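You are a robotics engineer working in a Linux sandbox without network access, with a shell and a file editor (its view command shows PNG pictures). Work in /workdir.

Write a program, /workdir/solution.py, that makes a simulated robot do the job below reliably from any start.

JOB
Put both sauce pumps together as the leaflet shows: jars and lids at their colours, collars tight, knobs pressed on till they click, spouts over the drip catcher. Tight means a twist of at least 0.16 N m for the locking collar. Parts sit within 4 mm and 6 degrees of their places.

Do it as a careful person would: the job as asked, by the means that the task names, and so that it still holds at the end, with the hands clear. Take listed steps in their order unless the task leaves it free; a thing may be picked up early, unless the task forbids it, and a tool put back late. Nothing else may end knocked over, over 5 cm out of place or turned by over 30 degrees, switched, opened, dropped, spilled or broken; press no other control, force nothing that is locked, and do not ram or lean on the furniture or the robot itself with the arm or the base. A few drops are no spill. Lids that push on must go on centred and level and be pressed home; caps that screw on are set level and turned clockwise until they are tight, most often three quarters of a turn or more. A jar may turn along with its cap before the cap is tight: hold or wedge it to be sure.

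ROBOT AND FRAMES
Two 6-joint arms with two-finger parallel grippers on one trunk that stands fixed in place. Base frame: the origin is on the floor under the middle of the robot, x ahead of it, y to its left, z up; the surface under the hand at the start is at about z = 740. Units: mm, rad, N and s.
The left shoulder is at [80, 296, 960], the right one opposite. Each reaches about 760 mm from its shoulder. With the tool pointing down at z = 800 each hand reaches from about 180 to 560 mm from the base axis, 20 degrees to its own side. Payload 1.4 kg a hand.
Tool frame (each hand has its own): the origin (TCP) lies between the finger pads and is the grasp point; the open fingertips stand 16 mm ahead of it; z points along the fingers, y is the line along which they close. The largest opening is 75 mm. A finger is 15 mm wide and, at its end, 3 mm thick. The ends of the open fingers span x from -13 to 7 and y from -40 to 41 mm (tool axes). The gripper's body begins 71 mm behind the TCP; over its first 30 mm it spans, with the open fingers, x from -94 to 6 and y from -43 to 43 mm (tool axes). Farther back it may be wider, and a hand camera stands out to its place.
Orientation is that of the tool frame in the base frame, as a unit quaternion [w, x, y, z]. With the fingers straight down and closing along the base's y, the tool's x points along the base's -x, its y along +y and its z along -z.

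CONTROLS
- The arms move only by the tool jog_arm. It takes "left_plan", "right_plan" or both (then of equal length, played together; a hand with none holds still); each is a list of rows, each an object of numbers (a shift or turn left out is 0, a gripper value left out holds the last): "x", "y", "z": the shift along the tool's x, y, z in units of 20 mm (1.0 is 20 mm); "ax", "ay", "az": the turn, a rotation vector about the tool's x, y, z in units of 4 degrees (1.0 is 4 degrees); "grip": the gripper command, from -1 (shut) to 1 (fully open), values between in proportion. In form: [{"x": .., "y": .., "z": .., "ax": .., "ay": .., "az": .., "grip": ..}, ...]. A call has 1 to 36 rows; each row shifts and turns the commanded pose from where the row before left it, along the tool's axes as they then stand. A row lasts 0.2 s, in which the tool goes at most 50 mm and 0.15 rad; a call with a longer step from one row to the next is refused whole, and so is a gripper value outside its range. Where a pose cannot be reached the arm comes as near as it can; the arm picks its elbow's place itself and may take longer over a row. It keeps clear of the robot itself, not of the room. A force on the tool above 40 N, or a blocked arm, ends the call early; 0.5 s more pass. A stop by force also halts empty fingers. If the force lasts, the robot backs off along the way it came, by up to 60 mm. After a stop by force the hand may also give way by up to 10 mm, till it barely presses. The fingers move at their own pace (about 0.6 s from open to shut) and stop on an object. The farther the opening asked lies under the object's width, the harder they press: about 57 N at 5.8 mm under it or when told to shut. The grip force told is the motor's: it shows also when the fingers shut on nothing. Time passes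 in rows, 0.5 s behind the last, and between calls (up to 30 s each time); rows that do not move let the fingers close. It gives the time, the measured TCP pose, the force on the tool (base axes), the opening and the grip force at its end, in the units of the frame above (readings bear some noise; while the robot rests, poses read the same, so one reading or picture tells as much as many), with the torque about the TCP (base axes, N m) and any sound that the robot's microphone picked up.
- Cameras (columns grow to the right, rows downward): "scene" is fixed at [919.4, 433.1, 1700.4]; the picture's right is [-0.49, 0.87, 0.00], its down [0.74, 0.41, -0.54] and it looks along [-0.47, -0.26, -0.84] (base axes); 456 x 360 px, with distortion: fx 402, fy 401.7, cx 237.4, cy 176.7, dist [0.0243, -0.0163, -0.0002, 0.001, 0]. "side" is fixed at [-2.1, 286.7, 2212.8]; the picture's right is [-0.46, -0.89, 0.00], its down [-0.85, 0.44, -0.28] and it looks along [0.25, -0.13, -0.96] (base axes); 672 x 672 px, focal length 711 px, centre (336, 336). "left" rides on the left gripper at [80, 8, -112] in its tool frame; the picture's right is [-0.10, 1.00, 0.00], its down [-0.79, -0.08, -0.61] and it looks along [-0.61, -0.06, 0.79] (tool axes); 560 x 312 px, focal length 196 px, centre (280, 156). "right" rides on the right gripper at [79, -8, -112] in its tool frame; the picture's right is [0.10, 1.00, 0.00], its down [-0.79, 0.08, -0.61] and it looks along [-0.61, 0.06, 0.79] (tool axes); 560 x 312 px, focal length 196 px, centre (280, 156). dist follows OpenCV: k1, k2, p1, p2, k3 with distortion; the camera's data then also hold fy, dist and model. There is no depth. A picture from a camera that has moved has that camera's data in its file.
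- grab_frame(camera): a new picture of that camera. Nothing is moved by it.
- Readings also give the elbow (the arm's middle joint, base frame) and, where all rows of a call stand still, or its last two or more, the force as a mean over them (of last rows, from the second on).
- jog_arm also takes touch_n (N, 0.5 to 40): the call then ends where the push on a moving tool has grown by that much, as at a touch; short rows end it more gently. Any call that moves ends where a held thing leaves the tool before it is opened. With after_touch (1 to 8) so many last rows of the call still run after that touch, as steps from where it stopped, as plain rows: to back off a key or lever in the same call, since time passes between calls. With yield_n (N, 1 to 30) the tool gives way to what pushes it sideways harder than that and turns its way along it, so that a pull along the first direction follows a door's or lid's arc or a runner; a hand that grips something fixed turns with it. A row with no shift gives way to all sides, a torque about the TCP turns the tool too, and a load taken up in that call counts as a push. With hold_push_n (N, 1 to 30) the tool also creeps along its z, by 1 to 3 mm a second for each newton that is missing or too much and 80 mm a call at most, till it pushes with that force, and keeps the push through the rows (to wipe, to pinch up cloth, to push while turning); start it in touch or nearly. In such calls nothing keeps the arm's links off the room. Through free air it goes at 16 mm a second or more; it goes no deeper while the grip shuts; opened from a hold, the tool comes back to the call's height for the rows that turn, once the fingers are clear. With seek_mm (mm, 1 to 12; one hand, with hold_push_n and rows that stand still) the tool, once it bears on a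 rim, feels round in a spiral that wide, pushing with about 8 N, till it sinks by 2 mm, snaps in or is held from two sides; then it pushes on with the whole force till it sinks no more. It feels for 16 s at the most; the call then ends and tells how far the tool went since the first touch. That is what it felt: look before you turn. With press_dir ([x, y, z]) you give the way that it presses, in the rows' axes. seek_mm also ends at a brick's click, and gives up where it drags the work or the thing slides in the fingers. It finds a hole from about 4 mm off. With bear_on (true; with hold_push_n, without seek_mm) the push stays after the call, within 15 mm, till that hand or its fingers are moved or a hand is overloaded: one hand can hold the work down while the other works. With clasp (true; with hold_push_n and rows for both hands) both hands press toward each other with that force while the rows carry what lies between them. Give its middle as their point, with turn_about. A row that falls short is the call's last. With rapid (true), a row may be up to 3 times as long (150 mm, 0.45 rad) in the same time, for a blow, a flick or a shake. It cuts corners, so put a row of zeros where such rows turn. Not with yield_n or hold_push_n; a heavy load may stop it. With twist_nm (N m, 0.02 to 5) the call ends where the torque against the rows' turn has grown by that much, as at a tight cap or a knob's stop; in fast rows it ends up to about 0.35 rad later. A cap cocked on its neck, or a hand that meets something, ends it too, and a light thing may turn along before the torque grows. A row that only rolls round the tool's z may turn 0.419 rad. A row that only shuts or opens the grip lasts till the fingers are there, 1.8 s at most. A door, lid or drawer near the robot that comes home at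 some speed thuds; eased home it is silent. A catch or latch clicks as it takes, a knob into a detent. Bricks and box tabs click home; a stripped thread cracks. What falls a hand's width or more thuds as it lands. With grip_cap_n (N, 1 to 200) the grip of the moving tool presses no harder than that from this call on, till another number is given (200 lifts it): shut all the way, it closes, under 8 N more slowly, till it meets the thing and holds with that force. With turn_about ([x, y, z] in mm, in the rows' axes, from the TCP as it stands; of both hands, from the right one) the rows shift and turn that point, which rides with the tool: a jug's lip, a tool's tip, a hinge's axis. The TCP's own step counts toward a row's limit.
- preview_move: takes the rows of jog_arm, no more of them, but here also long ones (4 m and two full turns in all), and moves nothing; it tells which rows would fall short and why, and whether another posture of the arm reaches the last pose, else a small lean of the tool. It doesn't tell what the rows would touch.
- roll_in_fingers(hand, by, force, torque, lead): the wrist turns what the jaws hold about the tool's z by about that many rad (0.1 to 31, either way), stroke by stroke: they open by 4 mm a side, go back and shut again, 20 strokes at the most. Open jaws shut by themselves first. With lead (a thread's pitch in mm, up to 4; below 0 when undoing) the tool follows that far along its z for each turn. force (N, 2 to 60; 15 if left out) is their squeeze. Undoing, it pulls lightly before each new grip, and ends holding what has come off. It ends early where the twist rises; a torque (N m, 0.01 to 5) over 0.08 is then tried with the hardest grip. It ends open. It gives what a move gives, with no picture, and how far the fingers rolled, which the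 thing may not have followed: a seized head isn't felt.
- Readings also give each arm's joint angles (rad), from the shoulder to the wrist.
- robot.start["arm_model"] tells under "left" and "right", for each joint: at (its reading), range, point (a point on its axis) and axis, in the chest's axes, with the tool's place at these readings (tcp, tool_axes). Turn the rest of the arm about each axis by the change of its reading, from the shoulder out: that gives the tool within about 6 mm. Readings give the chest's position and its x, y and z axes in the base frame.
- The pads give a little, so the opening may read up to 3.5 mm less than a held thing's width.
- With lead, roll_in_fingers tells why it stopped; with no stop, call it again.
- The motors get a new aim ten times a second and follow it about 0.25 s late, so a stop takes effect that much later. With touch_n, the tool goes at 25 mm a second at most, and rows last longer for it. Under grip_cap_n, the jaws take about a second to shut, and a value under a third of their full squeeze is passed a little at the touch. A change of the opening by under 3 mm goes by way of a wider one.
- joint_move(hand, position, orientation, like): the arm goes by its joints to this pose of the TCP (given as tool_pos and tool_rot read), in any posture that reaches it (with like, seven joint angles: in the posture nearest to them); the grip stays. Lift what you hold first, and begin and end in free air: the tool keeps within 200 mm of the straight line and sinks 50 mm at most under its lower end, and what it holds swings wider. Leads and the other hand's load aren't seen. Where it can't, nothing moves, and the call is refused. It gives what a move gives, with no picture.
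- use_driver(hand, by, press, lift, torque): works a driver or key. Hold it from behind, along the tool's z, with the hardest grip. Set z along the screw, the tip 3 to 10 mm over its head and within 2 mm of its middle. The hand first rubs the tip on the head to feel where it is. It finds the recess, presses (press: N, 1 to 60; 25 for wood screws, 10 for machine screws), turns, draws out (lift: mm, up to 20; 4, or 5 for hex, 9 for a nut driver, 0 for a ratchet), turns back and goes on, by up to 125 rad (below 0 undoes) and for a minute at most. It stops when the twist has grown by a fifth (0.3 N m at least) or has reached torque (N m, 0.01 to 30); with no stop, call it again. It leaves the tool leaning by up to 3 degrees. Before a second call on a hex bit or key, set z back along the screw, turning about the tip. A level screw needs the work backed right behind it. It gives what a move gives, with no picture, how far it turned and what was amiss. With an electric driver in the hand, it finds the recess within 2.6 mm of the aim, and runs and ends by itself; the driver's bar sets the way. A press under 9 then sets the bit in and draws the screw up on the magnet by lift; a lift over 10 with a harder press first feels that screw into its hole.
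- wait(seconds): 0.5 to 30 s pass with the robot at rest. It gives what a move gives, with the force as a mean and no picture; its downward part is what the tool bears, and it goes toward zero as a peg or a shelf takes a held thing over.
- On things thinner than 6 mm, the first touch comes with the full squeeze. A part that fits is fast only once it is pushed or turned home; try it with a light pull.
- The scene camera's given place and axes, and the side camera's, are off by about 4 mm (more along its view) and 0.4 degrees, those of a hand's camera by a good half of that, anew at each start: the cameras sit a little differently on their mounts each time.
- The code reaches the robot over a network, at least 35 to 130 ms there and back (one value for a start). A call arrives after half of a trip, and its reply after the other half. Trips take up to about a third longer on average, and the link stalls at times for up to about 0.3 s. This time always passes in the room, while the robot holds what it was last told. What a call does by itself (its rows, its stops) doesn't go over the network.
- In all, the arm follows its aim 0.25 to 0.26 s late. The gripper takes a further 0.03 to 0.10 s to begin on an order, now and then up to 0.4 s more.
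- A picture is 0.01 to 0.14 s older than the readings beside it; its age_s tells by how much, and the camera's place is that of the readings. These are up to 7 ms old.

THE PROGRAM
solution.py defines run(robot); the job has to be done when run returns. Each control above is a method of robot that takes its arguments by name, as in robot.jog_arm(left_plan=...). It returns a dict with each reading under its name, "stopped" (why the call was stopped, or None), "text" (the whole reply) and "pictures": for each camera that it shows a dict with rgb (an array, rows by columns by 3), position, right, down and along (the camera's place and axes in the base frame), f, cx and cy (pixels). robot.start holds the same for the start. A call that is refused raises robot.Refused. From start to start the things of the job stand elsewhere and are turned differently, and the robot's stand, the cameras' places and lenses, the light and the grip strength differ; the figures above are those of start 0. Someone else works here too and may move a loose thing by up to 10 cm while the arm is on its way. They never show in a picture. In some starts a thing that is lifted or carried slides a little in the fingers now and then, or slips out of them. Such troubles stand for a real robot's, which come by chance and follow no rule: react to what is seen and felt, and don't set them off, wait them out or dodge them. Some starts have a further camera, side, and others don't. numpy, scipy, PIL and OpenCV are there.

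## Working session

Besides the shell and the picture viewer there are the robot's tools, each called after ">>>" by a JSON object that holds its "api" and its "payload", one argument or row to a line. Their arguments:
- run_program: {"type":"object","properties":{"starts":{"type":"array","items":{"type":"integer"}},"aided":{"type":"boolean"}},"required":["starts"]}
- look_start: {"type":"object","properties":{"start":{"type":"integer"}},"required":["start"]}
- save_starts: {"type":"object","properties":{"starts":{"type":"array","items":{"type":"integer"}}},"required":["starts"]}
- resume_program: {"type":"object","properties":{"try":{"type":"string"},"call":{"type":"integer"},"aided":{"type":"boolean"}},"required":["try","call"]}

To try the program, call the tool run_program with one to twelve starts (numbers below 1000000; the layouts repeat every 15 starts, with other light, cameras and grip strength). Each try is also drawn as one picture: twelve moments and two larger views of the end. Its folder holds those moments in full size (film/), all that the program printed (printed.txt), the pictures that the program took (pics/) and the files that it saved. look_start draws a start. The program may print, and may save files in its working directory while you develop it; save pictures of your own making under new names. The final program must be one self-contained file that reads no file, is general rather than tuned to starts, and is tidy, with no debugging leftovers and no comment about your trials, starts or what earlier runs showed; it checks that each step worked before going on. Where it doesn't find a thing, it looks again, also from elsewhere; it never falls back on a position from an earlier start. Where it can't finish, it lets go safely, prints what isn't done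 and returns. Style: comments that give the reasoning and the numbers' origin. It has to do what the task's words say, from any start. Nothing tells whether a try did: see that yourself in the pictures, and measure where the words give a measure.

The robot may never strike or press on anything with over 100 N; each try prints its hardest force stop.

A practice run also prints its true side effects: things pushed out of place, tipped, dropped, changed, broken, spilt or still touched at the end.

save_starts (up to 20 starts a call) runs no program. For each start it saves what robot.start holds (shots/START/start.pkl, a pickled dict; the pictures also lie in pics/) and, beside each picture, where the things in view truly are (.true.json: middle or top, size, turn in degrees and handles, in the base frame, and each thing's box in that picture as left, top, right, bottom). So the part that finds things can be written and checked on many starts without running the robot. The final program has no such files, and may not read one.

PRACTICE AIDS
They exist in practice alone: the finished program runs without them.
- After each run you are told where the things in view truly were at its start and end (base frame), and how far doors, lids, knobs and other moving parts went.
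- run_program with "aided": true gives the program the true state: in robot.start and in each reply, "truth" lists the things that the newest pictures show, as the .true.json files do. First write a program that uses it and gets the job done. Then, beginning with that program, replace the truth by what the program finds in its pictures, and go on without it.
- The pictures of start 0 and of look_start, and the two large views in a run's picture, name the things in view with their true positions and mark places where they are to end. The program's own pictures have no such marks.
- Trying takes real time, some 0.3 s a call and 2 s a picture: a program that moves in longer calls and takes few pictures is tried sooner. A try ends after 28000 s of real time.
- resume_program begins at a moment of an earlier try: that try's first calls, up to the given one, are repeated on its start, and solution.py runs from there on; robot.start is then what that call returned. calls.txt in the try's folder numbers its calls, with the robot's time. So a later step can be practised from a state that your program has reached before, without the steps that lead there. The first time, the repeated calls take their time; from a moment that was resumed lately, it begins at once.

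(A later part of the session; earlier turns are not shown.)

```bash
cd /workdir; cat src/plan.py
```

```text
# ---------------------------------------------------------------- planning

BACK = 55.0  # mm by which the hand stands back along its fingers before a grip and after letting go
# The robot's foot plate and its arms' feet, as far out as preview_move refuses to take a hand.
ROBOT = np.array([prism(-140, 0, 301, 436, 0, 858), disc(60, 300, 55, 0, 1020), disc(60, -300, 55, 0, 1020)])
HANDS_APART = 24.0  # mm that the robot keeps between its hands
TOUCH = 2.7  # mm of their room that the fingertips may give up to the ground: they may just touch it
LOOSE = 8.0  # mm by which the fingers open to let go
RELAY_COST = 1.5  # setting a part down on the way is rated like a tilt of 55 degrees


def placed(T, points):
    """Points with their room in a fourth column, carried by the pose T."""
    return np.column_stack([apply(T, points[:, :3]), points[:, 3]])


def link_points(hand, T):
    """Points along the forearm and the wrist, with their room."""
    joints = forward(hand, inverse(hand, T))[1]
    p = np.vstack([spread(joints[2], joints[3], 40), spread(joints[3], joints[4], 25)])
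    return np.column_stack([p, np.full(len(p), 55.0)])


def apart(a, b):
    """The least room between two sets of points, beyond their own."""
    squares = (a[:, :3] ** 2).sum(1)[:, None] + (b[:, :3] ** 2).sum(1) - 2 * a[:, :3] @ b[:, :3].T
    return (np.sqrt(np.maximum(squares, 0)) - a[:, 3:] - b[:, 3]).min()


def tilt_of(poses):
    """Degrees between the fingers and straight down."""
    return np.degrees(np.arccos(np.clip(-poses[..., 2, 2], -1, 1)))


def blind(arm, tools, point):
    """Whether at these tool poses the point is at the edge of the hand camera's view, or the robot's foot plate comes between."""
    cameras = tools @ arm.mount.T
    ray = cameras[..., :3, 3] - point
    seen = np.einsum('...i,...ij->...j', -ray, cameras[..., :3, :3])
    passing = point + ray * (FOOT_PLATE.high[2] - point[2]) / np.maximum(ray[..., 2:], 1)
    return ((np.abs(seen[..., :2]) > seen[..., 2:] * [1.3, 0.68]).any(-1)
            | (point[2] < FOOT_PLATE.high[2]) & (np.abs(passing[..., :2]) < FOOT_PLATE.high[:2] + 15).all(-1))


def raised_too(rests):
    """The rests, and the same a little higher: from there a part may be let fall, and the hand has room to lean farther."""
    return [(lifted(up) @ rest, period) for rest, period in rests for up in (0, 7, 14, 24)]


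class Place:
    """Poses in which a part may be taken or left, each with a cost, and how far the part goes straight up from them.
    From up there the hand's camera has to see the mouth of a seat."""

    def __init__(self, poses, rise, costs=0.0, upright=False, mouth=None):
        self.poses, self.rise, self.upright, self.mouth = np.array(poses), rise, upright, mouth
        self.costs = np.zeros(len(poses)) + costs


class Leg:
    """One hand's share of a part's way: it takes the part with one of its kind's grips, and leaves it at the goal or
    there passes it to the hand of the onward leg. The turns are those that leave the part as it is."""

    def __init__(self, hand, thing, grips, number):
        self.hand, self.thing, self.number = hand, thing, number
        self.grip, self.width, self.opening = grips.tools[number], grips.widths[number], grips.openings[number]
        self.first_turn = self.last_turn = LEVEL
        self.rise, self.goal, self.final, self.onward, self.cost = 0.0, None, False, None, 0.0


class Stances:
    """The cost of every way for one hand to hold a part at a place, by pose, grip and turn of the part. Reach and
    ground are rated for all at once; the room among the things is checked only for those that come into question."""

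    def __init__(self, planner, hand, thing, place, taking, chosen=None):
        self.planner, self.hand, self.thing, self.place, self.taking = planner, hand, thing, place, taking
        grips, arm = planner.grips[thing.name], planner.world.arms[hand]
        self.grips = grips
        self.cost = np.full((len(place.poses), len(grips.tools), len(grips.turns)), np.inf, np.float32)
        chosen = np.arange(len(grips.tools)) if chosen is None else chosen
        relative = grips.turns @ grips.tools[chosen, None]
        for k, pose in enumerate(place.poses):
            tools = pose @ relative
            tilt = tilt_of(tools)
            lowest = (tools[..., 2, :3] @ HAND_CORNERS[:, :3].T - HAND_CORNERS[:, 3]).min(-1) + tools[..., 2, 3]
            ok = (tilt < (4 if place.upright else 70)) & (lowest > TABLE - TOUCH)
            ok[ok] = lowest[ok] > planner.world.ground(tools[ok][:, :2, 3]) - TOUCH
            if ok.any():
                ends = np.array([tools[ok]] * 3)
                ends[1, :, 2, 3] += place.rise
                ends[2, :, :3, 3] -= BACK * ends[2, :, :3, 2]
                cost = np.full(ok.shape, np.inf)
                cost[ok] = (arm.awkwardness(ends).max(0) + (tilt[ok] / 45) ** 2 + place.costs[k] + arm.dislike(ends[0])
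                            + [0.5, 4.0] @ blind(arm, ends[::2], apply(pose, thing.shape.middle)))
                if place.mouth is not None:
                    cost[ok] += 6.0 * blind(arm, ends[1], place.mouth)
                self.cost[k, chosen] = cost
        self.best = self.cost.min(2)
        self.checked = {}  # with the opening that has room

    def turn(self, k, grip):
        return self.grips.turns[self.cost[k, grip].argmin()]

    def crowding(self, clouds, as_read):
        """A cost for too little room."""
        free, ground = self.planner.room(np.vstack(clouds), [self.thing], as_read)
        return np.inf if min(free + self.planner.slack, ground + TOUCH) < 0 else (max(8 - free, 0) / 8) ** 2 + 0.2 * max(-ground, 0)

    def confirm(self, k, grip):
        """Whether the best turn for this pose and grip has been checked already; if not, that is done now."""
        index = k, grip, self.cost[k, grip].argmin()
        if index in self.checked:
            return True
        self.checked[index] = None
        T, width = self.place.poses[k] @ self.turn(k, grip) @ self.grips.tools[grip], self.grips.widths[grip]
        shut, as_read = hand_points(max(width - 2, 0)), self.planner.world.arms[self.hand].as_read(T)
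        carrying = [placed(shifted(T, UP * up), shut) for up in np.linspace(0, self.place.rise, 2 + int(self.place.rise / 30))]
        cost = self.crowding(carrying + [link_points(self.hand, T)], as_read)
        if np.isfinite(cost):
            # A part is taken with the fingers well open, or else as narrow as they are for letting go.
            choices = [(self.grips.openings[grip], 0.0), (width + LOOSE + 1, 0.7)] if self.taking else [(width + LOOSE, 0.0)]
            ways = [T @ lifted(-back) for back in (0, 20, BACK)]
            options = [(max(cost, self.crowding([placed(U, hand_points(opening)) for U in ways], as_read)) + extra, opening)
                       for opening, extra in choices]
            cost, self.checked[index] = min(options)
        self.cost[index] += cost
        self.best[k, grip] = self.cost[k, grip].min()
        return False

    def best_grips(self, most, among):
        """The cheapest grips that have room; the others are dropped."""
        found = []
        for _ in range(12 * most):
            cost = np.where(among, self.best + self.grips.costs, np.inf)
            cost[:, found] = np.inf
            k, grip = np.unravel_index(cost.argmin(), cost.shape)
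            if len(found) == most or np.isinf(cost[k, grip]):
                break
            if self.confirm(k, grip):
                found.append(grip)
        self.cost[:, np.setdiff1d(np.arange(len(self.grips.costs)), found)] = np.inf
        self.best = self.cost.min(2)
        return np.array(found, int)

    def begin(self, grip):
        leg = Leg(self.hand, self.thing, self.grips, grip)
        leg.first_turn, leg.rise, leg.opening = self.turn(0, grip), self.place.rise, self.checked[0, grip, self.cost[0, grip].argmin()]
        return leg

    def end(self, leg, k, cost, final):
        leg.goal, leg.last_turn, leg.cost, leg.final = self.place.poses[k], self.turn(k, leg.number), cost, final
        return leg


class Handover:
    """The cost, for each grip of one hand, of passing the part to the other hand in mid-air, which then puts it in
    place. It stands in for the first hand's Stances at the goal."""

    MEETINGS = np.array([frame((x, 0, 1010), rot_z(a) @ rot_x(b) @ rot_z(c)) for x in (310, 380)
                         for a in range(0, 360, 20) for b in range(0, 181, 15) for c in range(0, 360, 20)])

    def __init__(self, hand, taker):
        self.hand, self.taker, self.grips, self.ways = hand, taker, taker.grips, {}
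        self.takes = taker.best_grips(5, True)
        self.costs = [RELAY_COST + taker.best[0, g] + self.grips.costs[g] + self.effort(taker.hand, g) for g in self.takes]
        self.best = np.full((1, len(self.grips.tools)), np.min(self.costs, initial=np.inf) + 2.0)

    def effort(self, hand, grip):
        """For each meeting pose, what it costs the hand to be there, and to come or go along its fingers."""
        arm, tools = self.taker.planner.world.arms[hand], self.MEETINGS @ self.grips.tools[grip]
        return np.maximum(arm.awkwardness(tools), arm.awkwardness(tools @ lifted(-BACK))) + (tilt_of(tools) / 70) ** 2 + arm.dislike(tools)

    def swept(self, grip, opening):
        return np.vstack([placed(self.grips.tools[grip] @ lifted(-back), hand_points(opening)[::2]) for back in (0, BACK)])

    def confirm(self, k, grip):
        if grip in self.ways:
            return True
        grips, taker = self.grips, self.taker
        self.ways[grip], self.best[0, grip] = None, np.inf
        giving, effort = self.swept(grip, grips.widths[grip] + LOOSE), None
        for take, costs in zip(self.takes, self.costs):
            taking = self.swept(take, grips.openings[take])
            room = apart(giving, taking) - HANDS_APART
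            if room < 0:
                continue
            effort = self.effort(self.hand, grip) if effort is None else effort
            total = costs + effort + (max(10 - room, 0) / 8) ** 2
            for m in np.argsort(total)[:6]:
                if total[m] < self.best[0, grip]:
                    M = self.MEETINGS[m]
                    one, other = [np.vstack([placed(M, points), link_points(hand, M @ grips.tools[g])])
                                  for points, hand, g in ((giving, self.hand, grip), (taking, taker.hand, take))]
                    if apart(one, other) > HANDS_APART and taker.planner.room(np.vstack([one, other]), [taker.thing])[0] > 25:
                        self.ways[grip], self.best[0, grip] = (M, take), total[m]
        return False

    def best_grips(self, most, among):
        return np.flatnonzero(among)

    def end(self, leg, k, cost, final):
        leg.goal, take = self.ways[leg.number]
        leg.cost, leg.onward = cost, self.taker.end(Leg(self.taker.hand, leg.thing, self.grips, take), 0, cost, final)
        return leg


class Planner:
    """Chooses hands, grips and ways."""

    def __init__(self, world):
        self.world, self.grips, self.random = world, all_grips(), np.random.default_rng(0)
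        self.slack = 0.0  # mm of the hand's room that may be given up
        self.kept_free = []  # poses of the stand on its way, where nothing may be set down

    def room(self, points, but=(), as_read=LEVEL):
        """The least room that the points have, beyond their own, from the things and from the ground. The robot keeps
        clear of itself by its readings, so there the points also count where it takes them to be."""
        p, own = points[:, :3], points[:, 3]
        low, high = (p - own[:, None]).min(0), (p + own[:, None]).max(0)
        free = min([30.0] + [(prism_distance(ROBOT, q) - 0.65 * own).min() for q in (p, apply(as_read, p)) if low[0] < 210])
        for mat in self.world.named('small mat'):
            free = min(free, (prism_distance(SURROUNDINGS, apply(inv(mat.T), p)) - own).min())
        for thing in self.world.things:
            shape, middle = thing.shape, apply(thing.T, thing.shape.middle)
            if thing in but or thing.holder or np.maximum(low - middle, middle - high).max() > shape.radius + free:
                continue
            q = apply(inv(thing.T), p)
            near = np.maximum(shape.low - q, q - shape.high).max(1) - own < free
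            if near.any():
                distance = prism_distance(shape.solid[1:], q[near]) if thing.kind.tint == 'green' else shape.distance(q[near])
                free = min(free, (distance - own[near]).min())
        return free, (p[:, 2] - own - self.world.ground(p[:, :2])).min()

    @staticmethod
    def raised(arm, T, height):
        """The tool pose taken up to that height, and drawn in or put out as far as the arm then needs; None if neither helps."""
        if height <= T[2, 3]:
            return T
        T = shifted(T, UP * (height - T[2, 3]))
        inward = unit((arm_base(arm.hand) - T[:3, 3]) * [1, 1, 0])
        poses = np.array([shifted(T, inward * back) for back in sorted(range(-150, 300, 10), key=abs)])
        return next(iter(poses[arm.joint_room(poses) > 0.025]), None)

    def detours(self, arm, *ends):
        """Stops between two tool poses: ever higher over both, and then by way of random postures in front of the robot."""
        for height in [0, *(min(T[2, 3] for T in ends) + np.arange(25, 330, 30))]:
            yield [self.raised(arm, T, height) for T in ends]
        middle = np.mean([inverse(arm.hand, T) for T in ends], 0)
        vias = [forward(arm.hand, q)[0] for q in middle + self.random.normal(0, 0.35, (300, 6))]
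        for via in [T for T in vias if T[0, 3] > 240 and 900 < T[2, 3] < 1150 and arm.joint_room(T) > 0.05][:80]:
            first, last = [self.raised(arm, T, T[2, 3] + self.random.uniform(-20, 110)) for T in ends]
            yield [first, via, last]

    def route(self, arm, goal, opening):
        """True tool poses, one to a row, along the plainest way to the goal that keeps 20 mm of room. Close to its
        ends it need have no more room than they have."""
        points, other = hand_points(max(opening, arm.width))[::2], self.world.other(arm)
        if arm.held:
            cloud = arm.held.kind.cloud[::3]
            points = np.vstack([points, placed(arm.held.T, np.column_stack([cloud, np.ones(len(cloud))]))])
        standing = np.vstack([placed(other.pose(), hand_points(other.width)[::2]), link_points(other.hand, other.pose())])

        def room(T):
            moving = np.vstack([placed(T, points), link_points(arm.hand, T)])
            return min(*self.room(moving, (), arm.as_read(T)), 30 if other.parked else apart(moving, standing) - HANDS_APART)

        start, best, least = arm.pose(), None, -12.0
        ends = [(T, room(T)) for T in (start, goal)]
        for detour in self.detours(arm, start, goal):
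            if least > -3 and len(detour) > 2:
                break
            if any(T is None for T in detour):
                continue
            stops = [start, *detour, goal]
            path = [T for A, B in zip(stops, stops[1:]) for T in swing(arm.hand, A, B)]
            worst = 0.0
            for T in (between(A, B, part) for A, B in zip([start] + path, path) for part in (0.5, 1)):
                needed = min([20] + [there - 2 + 0.15 * length(gap(end, T)) for end, there in ends])
                worst = min(worst, room(T) - needed)
                if worst <= least:
                    break
            if worst == 0:
                return path
            if worst > least:
                best, least = path, worst
        if best is None:
            raise Trouble(f'the {arm.hand} arm finds no way')
        return best

    def spots(self, thing, rests, most=None):
        """Free level places between and on the mats, where the part can be set down in one of the rests. With most,
        only so many of the places are tried for each rest, the roomiest ones first."""
        world, kind = self.world, thing.kind
        small, large = [mat.T for mat in world.mats()]
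        cells = np.mgrid[180:620:30.0, small[1, 3] - 120:large[1, 3] + 121:30.0].reshape(2, -1).T
        cells = cells[np.abs(cells[:, 0] - (small[0, 3] + large[0, 3]) / 2) < 150]
        cells = np.vstack([cells, apply(thing.pose(), thing.shape.middle)[:2]])
        if most:
            room = [self.room(np.array([(*xy, TABLE + 20, 60)]), [thing])[0] + self.random.uniform(0, 25) for xy in cells]
            cells = cells[np.argsort(room)[::-1]]
        poses, costs, failures = [], [], [T[:2, 3] for arm in world.arms.values() for T in arm.failures]
        for rest, period in rests:
            rest = shifted(rest, -apply(rest, thing.shape.middle) * [1, 1, 0])
            # Its footprint, as a few points that have room enough to cover it.
            foot = apply(rest, kind.cloud)
            half = np.abs(foot[:, :2]).max(0)
            along = np.eye(3)[half.argmax()] * (half.max() - 0.7 * half.min())
            used = set()
            for xy in itertools.takewhile(lambda _: len(used) != most, cells):
                z = world.ground(xy[None])[0]
                for yaw in range(0, 360 if period else 1, 30):
                    middles = [(*xy, z + 12)] + np.linspace(-1, 1, 3)[:, None] * (rot_z(yaw) @ along)
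                    rim = (middles[:, None, :2] + (half.min() + 8) * np.array([(1, 1), (1, -1), (-1, 1), (-1, -1)])).reshape(-1, 2)
                    if np.ptp(world.ground(rim)) or not world.on_table(rim, 21).all() or any(
                            STAND.distance(apply(inv(T), middles * [1, 1, 0] + [0, 0, TABLE + 3])).min() < half.min() + 45 for T in self.kept_free):
                        continue
                    free = self.room(np.column_stack([middles, np.full(3, half.min() + 6)]), [thing])[0]
                    if free > 8:
                        used.add(tuple(xy))
                        poses.append(frame((*xy, z), rot_z(yaw)) @ rest)
                        costs.append((30 - free) / 50 + foot[:, 2].min() / 7 + sum(math.dist(at, xy) < 80 for at in failures))
                    elif free < -half.max():
                        break
        return Place(poses, 20.0, costs)

    def leg(self, thing, start, goal):
        """The first leg of the part's way to the goal, or with no goal to any free spot; None if there is none. Where
        the room that the hand likes to keep is not to be had, it makes do with less."""
        for self.slack in (0.0, 2.0, 4.0):
            leg = self.toward(thing, start, goal) if goal else self.aside(thing, start, thing.kind.set_down + thing.kind.falls)
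            if leg:
                return leg
        return None

    def toward(self, thing, start, goal):
        """The cheapest way: at once, by way of a free spot or, where the part has to be turned over, from hand to hand."""
        kind, height = thing.kind, start.poses[0][2, 2]
        first, last = [[Stances(self, hand, thing, place, place is start) for hand in SIDE] for place in (start, goal)]
        best = self.cheapest(first, last, True)
        if (best.cost > RELAY_COST + 0.5 if best else thing.name != 'spout'):
            best = self.relay(first, last, kind.set_down, best.cost if best else np.inf) or best
        if not best and thing.shape.radius > 40:
            last = [Handover(hand, taker) for hand, taker in zip(SIDE, last[::-1])]
            best = self.cheapest(first, last, True) or self.relay(first, last, kind.set_down)
        # Failing that, a part that has fallen over is turned as near to upright as one grip allows. The hand can only
        # lean far enough in some directions, so the part may first have to be swung round as it lies.
        rests = sorted(kind.set_down + kind.falls, key=lambda rest: -rest[0][2, 2])
        alike = [rest for rest in rests if abs(rest[0][2, 2] - height) < 0.5]
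        for by_way_of in ([], alike):
            for rest in rests:
                if rest[0][2, 2] > height + 0.5:
                    best = best or self.aside(thing, start, raised_too([rest]), by_way_of)
        # Or it lies so near the robot that the hand can only take it by a poor grip; any other spot is better.
        return best or (self.aside(thing, start, raised_too(alike)) if start.poses[0][0, 3] < 215 else None)

    def aside(self, thing, start, rests, by_way_of=()):
        """A leg that brings the part to any free spot in one of the rests, or first to one in one of the other rests."""
        first, grips = [Stances(self, hand, thing, start, True) for hand in SIDE], self.grips[thing.name]
        if by_way_of:
            spots, chosen = self.spots(thing, rests, 12), np.flatnonzero(grips.grounded(rests) & grips.grounded(by_way_of))
            return self.relay(first, [Stances(self, hand, thing, spots, False, chosen) for hand in SIDE], by_way_of, most=12)
        spots = self.spots(thing, rests, 40)
        return self.cheapest(first, [Stances(self, a.hand, thing, spots, False, a.best_grips(60, grips.grounded(rests))) for a in first], False)

    def put_back(self, leg):
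        """Gives the leg of a part in the hand a free spot for its goal, upright if its grip allows."""
        thing, kind = leg.thing, leg.thing.kind
        for rests in (kind.set_down, kind.topples + kind.falls):
            last = Stances(self, leg.hand, thing, self.spots(thing, rests), False, [leg.number])
            for _ in range(300 if np.isfinite(last.best).any() else 0):
                k = last.best[:, leg.number].argmin()
                if np.isfinite(last.best[k, leg.number]) and last.confirm(k, leg.number):
                    return last.end(leg, k, 0, False)
        return None

    def relay(self, first, last, rests, limit=np.inf, most=None):
        """The leg to the free spot that makes the whole way cheapest, if that costs less than the limit."""
        thing, grips = first[0].thing, first[0].grips
        spots, grounded = self.spots(thing, rests, most), grips.grounded(rests)
        middle = [Stances(self, a.hand, thing, spots, True, np.union1d(a.best_grips(40, grounded), b.best_grips(40, grounded)))
                  for a, b in zip(first, last)]
        for _ in range(1500 if len(spots.poses) and last[0].best.size else 0):
            # By hand, spot and grip: getting there, and getting on from there.
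            there, on = [np.array([m.best + (end.best.min(0) + grips.costs) for m, end in zip(middle, ends)]) for ends in (first, last)]
            total = there.min((0, 2)) + on.min((0, 2)) + RELAY_COST
            k = total.argmin()
            if total[k] >= limit:
                break
            (a, grip), (b, next_grip) = [np.unravel_index(c[:, k].argmin(), c[:, k].shape) for c in (there, on)]
            if last[b].confirm(last[b].best[:, next_grip].argmin(), next_grip) and all(
                    [first[a].confirm(0, grip), middle[a].confirm(k, grip), middle[b].confirm(k, next_grip)]):
                return middle[a].end(first[a].begin(grip), k, total[k], False)
        return None

    @staticmethod
    def cheapest(first, last, final):
        for _ in range(800):
            total = np.array([a.best + b.best + a.grips.costs for a, b in zip(first, last)])
            if not np.isfinite(total).any():
                break
            h, k, grip = np.unravel_index(total.argmin(), total.shape)
            if first[h].confirm(0, grip) and last[h].confirm(k, grip):
                return last[h].end(first[h].begin(grip), k, total[h, k, grip], final)
        return None
```

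```bash
cd /workdir; cat src/skills.py
```

```text
# ---------------------------------------------------------------- what a hand does

def tool_at(hand, bearing, radius, height, tilt, roll=0):
    """A tool pose by its bearing (outward) and distance from the arm's axis, its tilt away from it, and its roll."""
    R = rot_z(bearing * SIDE[hand])
    return frame(arm_base(hand) * [1, 1, 0] + R @ [radius, 0, height], R @ rot_y(-tilt) @ rot_z(roll * SIDE[hand]) @ DOWN)


PARKED = (20, 270, 980, 0, 0)
# Views that between them show all of the table that the arms reach, from above anything that stands on it.
SURVEY = {'left': [(50, 330, 950, 20, -90), (20, 365, 950, 0, -60), (-5, 355, 950, 0, -55), (-25, 390, 950, 5, -90), (-30, 300, 960, -10, 0),
                   (0, 360, 950, 0, 60), (20, 420, 950, 5, 85), (20, 435, 960, 15, 45), PARKED],
          'right': [(-35, 470, 950, 10, -85), (-20, 390, 950, 5, -90), (-15, 370, 950, 0, -65), (-20, 420, 950, 10, 0), (-40, 300, 950, -12, 0),
                    (5, 350, 950, 0, 65), (10, 330, 950, 0, 90), (-20, 400, 950, 5, 90), PARKED]}


class Worker:
    """Picks parts up, carries them and puts them in place, looking before each step and checking after it."""

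    def __init__(self, robot):
        self.world = World(robot)
        self.planner = Planner(self.world)
        self.surveys, self.legs = 0, {}
        self.in_doubt = True  # whether the table has to be looked over before anything else
        self.unconfirmed = []  # seats where the hand felt a part go in, but the pictures did not bear it out
        self.trying = None  # the arm and tool pose that get the blame if something fails now

    def move(self, arm, T, opening=None):
        if not arm.sure:
            arm.resync()
        arm.parked = False
        path = self.planner.route(arm, T, opening or 0)
        if path:
            arm.follow(path, opening, still=1)

    def park(self, arm):
        if not arm.parked:
            self.move(arm, tool_at(arm.hand, *PARKED))
            arm.parked = True

    def travel(self, arm, T, opening=None):
        """The other arm is parked first, unless it is holding a part out."""
        other = self.world.other(arm)
        if not other.held:
            self.park(other)
        self.move(arm, T, opening)

    def survey(self):
        """Looks over the table and finds what is not accounted for. The views differ from one survey to the next, and
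        an arm that has just missed something adds its close view of the spot."""
        world, random = self.world, np.random.default_rng(self.surveys)
        world.forget_pictures()
        for arm in world.arms.values():
            if self.surveys and not arm.parked:
                world.look(arm)
        for hand, arm in world.arms.items():
            for view in SURVEY[hand]:
                view = view + min(self.surveys, 1) * random.uniform(-1, 1, 5) * [8, 20, 0, 6, 20]
                poses = (tool_at(hand, *(view + k * np.array([-1.5, -4, 12, 0, 0]))) for k in range(8))
                T = next((T for T in poses if self.planner.room(placed(T, hand_points(0)))[0] > 25 and arm.awkwardness(T) < np.inf), None)
                if T is not None:
                    self.travel(arm, T, 0)
                    world.look(arm)
        self.surveys += 1
        Finder(world).find_all()
        world.forget_pictures()

    def take_stock(self):
        """Surveys the table. A part that was felt to go in, and that two surveys find nowhere else, must be in its seat.
        A find at a place where the hand has twice looked in vain does not count against that."""
        def real(kind):
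            return [t for t in world.named(kind.name) if t.parent or world.missed(kind, t.T) < 2]

        def unaccounted():
            return next((seat for seat in self.unconfirmed if len(real(seat.kind)) < seat.kind.count
                         and not any(t.parent is seat.parent for t in real(seat.kind))), None)

        world = self.world
        self.survey()
        if unaccounted():
            self.survey()
        for seat in iter(unaccounted, None):
            print(f'A {seat.kind.name} could not be seen in its place, but it went in by feel and lies nowhere else.')
            for phantom in set(world.named(seat.kind.name)) - set(real(seat.kind)):
                world.remove(phantom)
            seat.take(world, world.add(seat.kind, seat.parent.T @ seat.local, variances(0, 0)))
        self.in_doubt = False

    def see(self, arm, *things):
        """Takes a picture and fits the things in it, along with the nearest mat, which tells how the hand leans."""
        world = self.world
        picture = world.look(arm)
        mat = min(world.mats(), key=lambda m: np.linalg.norm(m.T[:3, 3] - arm.pose()[:3, 3]))
        fits = world.study(picture, {mat: 0, **dict.fromkeys(things)})
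        world.forget_pictures()
        for thing, fit in fits.items():
            if not fit.good and blind(arm, arm.pose(), apply(thing.pose(), thing.shape.middle)):
                fit.count = 0  # that it is not seen tells nothing
        return fits

    def locate(self, arm, thing):
        """Makes sure that a loose thing still lies where it is thought to."""
        if not self.see(arm, thing)[thing].good:
            self.search_wider(arm, thing)

    def search_wider(self, arm, thing):
        """A wider search has more chances to be fooled, so the thing has to show more clearly in it."""
        self.world.loosen(thing, self.world.resting(thing.kind, thing.T, 8, 5))
        fit = self.see(arm, thing)[thing]
        if not fit.good or fit.score < thing.kind.least_score + 0.1:
            raise Lost(thing)

    def reach_for(self, leg, doubt):
        """Brings the open fingers round the part, whose pose is first put in doubt by that covariance."""
        world, thing = self.world, leg.thing
        arm, planned, hold_ = world.arms[leg.hand], thing.T, leg.first_turn @ leg.grip
        arm.sure = False  # small errors of the reckoned command add up, so each job starts from a known one
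        self.trying = arm, planned @ hold_
        self.travel(arm, thing.T @ hold_ @ lifted(-BACK), leg.opening)
        world.loosen(thing, doubt)
        self.locate(arm, thing)
        change = gap(planned @ hold_, thing.T @ hold_)
        note('change', change)
        if not world.other(arm).held and (np.linalg.norm(change[:3]) > 7 or np.linalg.norm(change[3:]) > 0.12):
            raise Trouble(f'the {thing.name} lies otherwise than planned for')
        try:
            arm.go(*[thing.T @ hold_ @ lifted(-back) for back in (35, 12, 6, 3, 1.2, 0)], pace=12)  # the tips may touch the ground
            note('at', arm.miss(thing.T @ hold_))
            fit = self.see(arm, thing)[thing]
            if fit.count > 25 and fit.score < 0.45 * thing.kind.least_score:  # polished parts may show faintly
                self.search_wider(arm, thing)
            note('seen', arm.miss(thing.T @ hold_))
            arm.settle(thing.T @ hold_, np.array([1.5, 1.5, 1.2]))
            note('settled', arm.miss(thing.T @ hold_))
            if np.linalg.norm(arm.miss(thing.T @ hold_)) > 5:
                raise Trouble(f'the {arm.hand} hand does not get at the {thing.name}')
        except Trouble:
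            self.back_off(arm)
            raise
        return arm

    def grasp(self, leg, doubt):
        world, thing = self.world, leg.thing
        arm = self.reach_for(leg, doubt)
        arm.set_grip(0)
        note('width', arm.width, leg.width, arm.reply[arm.hand + '_grip_force'])
        if not max(leg.width - 5, 0.8) < arm.width < leg.width + 3:
            arm.set_grip(leg.opening)
            self.back_off(arm)
            raise Lost(thing)
        # The pads have drawn the part to their middle.
        held = inv(arm.pose()) @ thing.T @ leg.first_turn
        world.put(thing, shifted(held, -Y_AXIS * (held @ leg.grip)[1, 3]), variances(0, 0), arm)
        arm.gripped = arm.width
        self.allow_slide(thing, 1.2, 2.0)
        return arm

    def pick(self, leg):
        thing = leg.thing
        arm = self.grasp(leg, self.world.resting(thing.kind, thing.T, 2.5, 2.5))
        arm.go(shifted(arm.pose(), UP * leg.rise), pace=10)
        self.check_held(arm)
        note('in hand', gap(leg.grip, inv(thing.T)))
        return arm

    def pass_over(self, giver, leg):
        """Holds the part out for the other hand, which looks for it and takes it like any other."""
        world, thing = self.world, leg.thing
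        self.trying = giver, leg.goal @ leg.grip
        self.travel(giver, leg.goal @ inv(thing.T))
        self.allow_slide(thing, 0.5, 1.0)
        self.check_held(giver)
        held = thing.T
        world.offer(thing)
        try:
            taker = self.grasp(leg.onward, variances(2.5, 1.5))
        except Trouble as trouble:
            world.put(thing, held, variances(1, 2), giver)
            raise Trouble(f'the {thing.name} was not passed over: {trouble}')
        giver.held = None
        self.let_go(giver)
        self.allow_slide(thing, 1.5, 3.0)
        self.park(giver)
        self.check_held(taker)
        note('in hand', gap(leg.onward.grip, inv(thing.T)))
        return taker

    def allow_slide(self, thing, mm, deg):
        """A held part may have slid along the pads and turned between them."""
        A = adjoint(inv(thing.T))
        self.world.loosen(thing, A @ variances([mm, 0.3 * mm, mm], [0.5 * deg, deg, 0.5 * deg]) @ A.T)

    def check_held(self, arm, *things):
        """Finds how the held part sits in the fingers. Of a ball too little shows, but the jaws' width tells."""
        thing = arm.held
        if arm.empty():
            raise Trouble(f'the {thing.name} slipped out')
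        fits = self.see(arm, thing, *things)
        if not fits[thing].good and fits[thing].count > 25:
            self.allow_slide(thing, 5, 12)
            if not self.see(arm, thing)[thing].good:
                raise Trouble(f'the {thing.name} has shifted in the fingers')
        return fits

    def back_off(self, arm):
        arm.go(arm.pose() @ lifted(-BACK), pace=14, touching=not arm.sure)

    def let_go(self, arm):
        arm.set_grip(min(arm.width + 3 + LOOSE, 75))
        self.back_off(arm)

    def set_down(self, arm, leg, checked=True):
        world, thing, goal = self.world, leg.thing, leg.goal @ leg.last_turn
        self.trying = arm, goal @ leg.grip
        self.travel(arm, shifted(goal, UP * 20) @ inv(thing.T))
        if checked:
            self.allow_slide(thing, 0.5, 1.0)
            self.check_held(arm)
        tool = goal @ inv(thing.T)
        arm.go(shifted(tool, UP * 6), pace=8)
        arm.go(shifted(tool, -UP * 1.5), pace=3, still=2, touching=True)
        note('down', arm.miss(tool))
        if arm.miss(tool)[2] > 3:  # it has touched early, and the arm must not spring when the fingers open
            arm.follow([arm.pose()], still=1, touching=True)
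        fall = apply(leg.goal, thing.kind.cloud)[:, 2].min() - world.underside(thing.kind, leg.goal).mean()
        rest = shifted(leg.goal, (arm.pose() @ thing.T - goal)[:3, 3] * [1, 1, 0] - UP * fall * (fall > 3))
        world.put(thing, rest, world.resting(thing.kind, rest, 2, 2))
        thing.rise = LIFT
        self.let_go(arm)
        self.locate(arm, thing)

    def around(self, part):
        """The stand, and what shows of the part's pump; all of these may have been shifted within their play."""
        world, top = self.world, part
        while top.parent and top.parent.parent:
            top = top.parent
        stand = top.parent or top
        shown = [t for t in world.family(top) if t.name not in ('ball', 'spring')] if top.parent else []
        world.loosen(stand, variances([0.7, 0.7, 0.05], [0.02, 0.02, 0.3]))
        for thing in shown:
            world.loosen(thing, variances([0.7, 0.7, 0.2], 0.3))
        return [stand] + shown

    def enter(self, arm, leg, seat):
        """Leads the held part down into its seat. Where it stays up on a rim, the hand circles till it drops in."""
        thing, bias = leg.thing, np.zeros(3)

        def tool(height):
            return shifted(seat.parent.T @ seat.local @ leg.last_turn, UP * height + bias) @ inv(thing.T)

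        def foot():
            return apply(thing.T @ inv(leg.last_turn), UP * thing.shape.low[2])

        def miss(height=0):
            return arm.miss(tool(height), foot())

        def look():
            self.allow_slide(thing, 0.4, 0.7)
            shown = self.around(seat.parent)
            fits = self.check_held(arm, *shown)
            if not any(fits[t].good for t in shown):
                self.search_wider(arm, shown[0])

        def sink(height, pace):
            arm.go(tool(height), pace=pace, touching=True)
            note('sank', height, miss(height), arm.force)
            for widest in (9, 12, 0):
                if seat.is_down(miss(max(height, -1)), widest != 9, height < 0):
                    return True
                if widest:
                    arm.feel_round(-miss(height) * [1, 1, 0], widest)
                    note('circled', miss(height), arm.force)
            return False

        self.trying = arm, leg.goal @ leg.last_turn @ leg.grip
        self.travel(arm, tool(seat.entry + 15))
        look()
        # A picture tells least along the line of sight, so further tries are made a little nearer and farther.
        for farther in (0, 2, -2, 4, -4):
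            bias = farther * unit((arm.pose() @ arm.mount.T)[:3, 2] * [1, 1, 0])
            arm.go(tool(seat.entry + 5), pace=5)
            look()
            arm.settle(tool(seat.entry + 4), np.array([0.9, 0.9, 4]) * max(1, seat.play / 1.2), foot(), 3)
            note('over', miss(seat.entry))
            arm.heard.clear()
            heights = [seat.entry - depth for depth in (9, 18) if depth < seat.entry] + [-4]
            if all(sink(height, pace) for height, pace in zip(heights, (3, 5, 7))):
                if thing.name == 'spout':
                    arm.press(thing.T[:3, 3], 9)
                if thing.name != 'knob' or arm.press(thing.T[:3, 3], 30, {'snap', 'click'}):
                    return
            arm.go(tool(seat.entry + 15), pace=8)
        raise Trouble(f'the {thing.name} would not go in')

    def insert(self, arm, leg, seat):
        """Puts the held part in its seat, lets go and checks that it is there; one that has slipped out over the seat may
        still have fallen in. A knob's click has told already, and a collar is checked as it is turned. A spring is let
        go well inside the barrel and drops out of sight; the height at which the plunger comes to rest bears it out."""
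        world, thing = self.world, leg.thing
        try:
            self.enter(arm, leg, seat)
        except Trouble:
            if not arm.empty() or np.linalg.norm((thing.pose() - leg.goal)[:2, 3]) > 25:
                raise
        felt = not arm.empty()
        seat.take(world, thing)
        self.let_go(arm)
        note('HEARD', arm.heard)
        try:
            if thing.name == 'ball':
                self.check_ball(arm, thing)
            elif thing.name == 'spring' and not felt:
                raise Lost(thing, 'the spring slipped out')
            elif not (felt and thing.name in ('spring', 'knob', 'collar')):
                self.check_seated(arm, thing, seat, 1 if felt else 2)
        except Trouble:
            if felt or thing.name == 'spring':
                seat.kind, seat.ruled_out = thing.kind, [t for t in world.named(thing.name) if t is not thing]
                self.unconfirmed.append(seat)
            world.put(thing, thing.T, variances(2, 2))
            raise

    def check_seated(self, arm, thing, seat, needed):
        """So many views have to show the part in its seat. One may mislead, so up to three are taken, with ever wider searches."""
        for doubt in (None, variances([3, 3, 6], 4), variances([5, 5, 12], 9)):
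            if doubt is not None:
                self.world.loosen(thing, doubt)
                self.step_aside(arm, thing)
            fit = self.see(arm, *self.around(seat.parent), thing)[thing]
            note('SITS', fit.score, fit.count, gap(seat.parent.T @ seat.local, thing.T))
            needed -= fit.good and seat.holds(thing)
            if not needed:
                return
        raise Trouble(f'the {thing.name} does not sit right') if fit.good else Lost(thing)

    def check_ball(self, arm, ball):
        """Looks down the barrel. A ball's glint is over twice as light as the ring round it; the bare floor is even."""
        body = ball.parent
        turns = [rot_z(yaw) @ rot_y(tilt) @ DOWN for yaw in range(0, 360, 15) for tilt in (8, 18, 28)]
        poses = np.array([frame(apply(body.T, (0, BARREL_Y, z)) - R @ arm.mount.T[:3, 3], R) for z in (262, 282) for R in turns])
        arm = next((a for a in (arm, self.world.other(arm))
                    if self.move_to_any(a, poses, [length(gap(a.pose(), T)) / 500 + T[2, 3] / 50 for T in poses])), None)
        if arm is None:
            raise Lost(ball, 'no camera can be brought over the barrel')
        fit = self.see(arm, *self.around(body))[body]
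        picture, rings = fit.views[0][0], np.multiply.outer([0, 1, 2, 3, 5], [rot_z(a)[:, 0] for a in range(0, 360, 20)])
        light = lookup(np.float32(picture.rgb[..., 1]), picture.project(apply(fit.T @ in_barrel(21), rings))) + 8
        note('GLINT', light[:-1].max() / np.median(light[-1]), inv(fit.T)[:3, 3])
        if light[:-1].max() < 1.5 * np.median(light[-1]):
            raise Lost(ball, 'no ball shows in the barrel')

    def move_to_any(self, arm, poses, costs):
        """Goes to the cheapest of the poses that is in reach and has room, and tells whether there was one."""
        costs = arm.awkwardness(poses) + costs
        for k in np.argsort(costs):
            if np.isfinite(costs[k]) and self.planner.room(placed(poses[k], hand_points(arm.width)))[0] > 10:
                self.travel(arm, poses[k])
                return True
        return False

    def step_aside(self, arm, thing):
        """Takes the hand's camera a little way round the thing."""
        hub = frame(apply(thing.T, thing.shape.middle))
        steps = list(itertools.product((10, 40), (35, -35, 20, -20, 0)))
        poses = np.array([shifted(hub @ frame(R=rot_z(turn)) @ inv(hub) @ arm.pose(), UP * up) for up, turn in steps])
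        self.move_to_any(arm, poses, [up / 60 - abs(turn) / 30 for up, turn in steps])

    def stroke(self, arm, body):
        """The tool poses of the longest clockwise stroke that the wrist and the other pump's rod allow."""
        own = self.world.family(body.parent)
        hub = apply(body.T, (0, BARREL_Y, 114))
        ahead = math.degrees(math.atan2(*(hub - arm_base(arm.hand))[1::-1]))
        runs = [[]]
        for yaw in np.arange(ahead + 120, ahead - 121, -6):
            T = frame(hub, rot_z(yaw) @ DOWN)
            if arm.joint_room(T) > 0.06 and self.planner.room(placed(shifted(T, -UP * 4), hand_points(54)), own)[0] > 3:
                runs[-1].append(T)
            else:
                runs.append([])
        return max(runs, key=len)

    def tighten(self, arm):
        """Turns on in small steps, and tells whether the twist has come to 0.4 N m. A collar runs freely at under
        0.1 N m, so that leaves more than the 0.16 asked for beyond the wrist's friction."""
        for _ in range(12):
            arm.run(arm.rows_to([arm.aim @ frame(R=rot_z(1.4))] * 2))
            note('tighten', arm.twist(), arm.q[5], arm.reply[arm.hand + '_grip_force'])
            if arm.twist() > 0.4:
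                return True
        return False

    def screw(self, collar):
        """Turns a collar clockwise, stroke by stroke, till it is tight. Its thread has three turns, so one that jams
        much sooner, and still stands high, is cocked: that stroke is undone and made again."""
        world, body = self.world, collar.parent
        arm = max(world.arms.values(), key=lambda a: len(self.stroke(a, body)))
        stroke = self.stroke(arm, body)
        if len(stroke) < 4:
            raise Trouble('there is no room to turn the collar')
        self.travel(arm, shifted(stroke[0], UP * 62), 54)
        self.see(arm, *self.around(body))
        try:
            arm.go(self.stroke(arm, body)[0], pace=12)
            for _ in range(1500 // (6 * len(stroke)) + 2):
                self.see(arm, *self.around(body))
                stroke = self.stroke(arm, body)
                note('regrip', arm.miss(stroke[0]), len(stroke), 'collar', (inv(body.T) @ collar.T)[:3, 3])
                arm.settle(stroke[0], np.array([2, 2, 2]))
                arm.set_grip(0, 35)
                if not 35 < arm.width < 45:
                    raise Trouble('the fingers do not get hold of the collar')
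                start = arm.pose()
                path = [shifted(T, (start - stroke[0])[:3, 3] * [0.5, 0.5, 1] - UP) for T in stroke]
                jammed = arm.follow(path[1:], still=1, touching=True, twist_nm=0.2) and self.tighten(arm)
                angle = math.degrees(gap(start, arm.pose())[5] + 0.1) % 360 - 5.7
                note('turned', round(collar.turned + angle), arm.twist(), arm.width, arm.force)
                world.loosen(collar, variances([0, 0, 1.0], 0))
                collar.tight = bool(jammed) and (collar.turned + angle > 600 or (inv(body.T) @ collar.T)[2, 3] < 91)
                if collar.tight:
                    return
                back = slice(min(max(round(angle / 6), 0), len(stroke) - 1), None, -1)
                if jammed:
                    arm.follow(path[back], still=1, touching=True)
                arm.set_grip(54)
                if not jammed:
                    collar.turned += angle
                    arm.follow(stroke[back], still=1)
            raise Trouble('the collar does not get tight')
        finally:
            self.let_go(arm)

    def bring(self, thing, seat):
        """Takes the part one leg nearer to its seat, or with no seat out of the stand's way."""
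        leg = self.planner.leg(thing, Place([thing.T], thing.rise), seat and seat.place())
        if leg is None:
            raise Lost(thing, f'no way was found to move the {thing.name}')
        note('LEG', thing.name, thing.T[:3, 3], leg.hand, leg.final, bool(leg.onward), round(leg.cost, 1), leg.width)
        self.legs = {leg.hand: leg}
        arm = self.pick(leg)
        if leg.onward:
            arm, leg = self.pass_over(arm, leg), leg.onward
            self.legs[leg.hand] = leg
        if leg.final:
            self.insert(arm, leg, seat)
        else:
            self.set_down(arm, leg)

    def free_hands(self):
        """After a mishap: what is still held is set down on a free spot, and what has slipped out is given up for lost."""
        for arm in self.world.arms.values():
            thing = arm.held
            if arm.bumped:
                arm.bumped, self.in_doubt = False, True
                arm.go(shifted(arm.pose(), UP * 50), pace=10, touching=True)
            if thing and arm.empty():
                self.world.put(thing, shifted(thing.pose(), -UP * 500), variances(0, 0))  # below the table, it is in no one's way
                raise Lost(thing, f'the {thing.name} was dropped')
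            if thing:
                leg = self.planner.put_back(self.legs[arm.hand])
                if leg is None:
                    raise Trouble(f'there is no room to set the {thing.name} down')
                self.set_down(arm, leg, False)

    def draw_stand(self, goal):
        """The stand is too heavy to carry, so the hand takes a little of its weight and slides it."""
        world, stand = self.world, self.world.named('stand')[0]
        leg = self.planner.leg(stand, Place([stand.T], 0.0), Place([goal], 0.0))
        if leg is None or not leg.final:
            return
        arm = self.reach_for(leg, world.resting(stand.kind, stand.T, 2.5, 2.5))
        arm.set_grip(0)
        held, way = inv(arm.pose()) @ stand.T, goal[:3, 3] - stand.T[:3, 3]
        tool = shifted(arm.pose(), way)
        try:
            arm.go(shifted(arm.pose(), UP * 8), shifted(tool, UP * 8 + 8 * unit(way)), pace=10)
            note('drawn', arm.miss(tool), arm.force)
            arm.go(shifted(arm.pose(), -UP * 1))
        finally:
            T = arm.pose() @ held
            T = frame((*T[:2, 3], TABLE), rot_z(math.degrees(math.atan2(T[1, 0], T[0, 0]))))
            world.put(stand, T, world.resting(stand.kind, T, 3, 2))
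            self.let_go(arm)
        self.locate(arm, stand)
        note('stand', gap(goal, stand.T))
```

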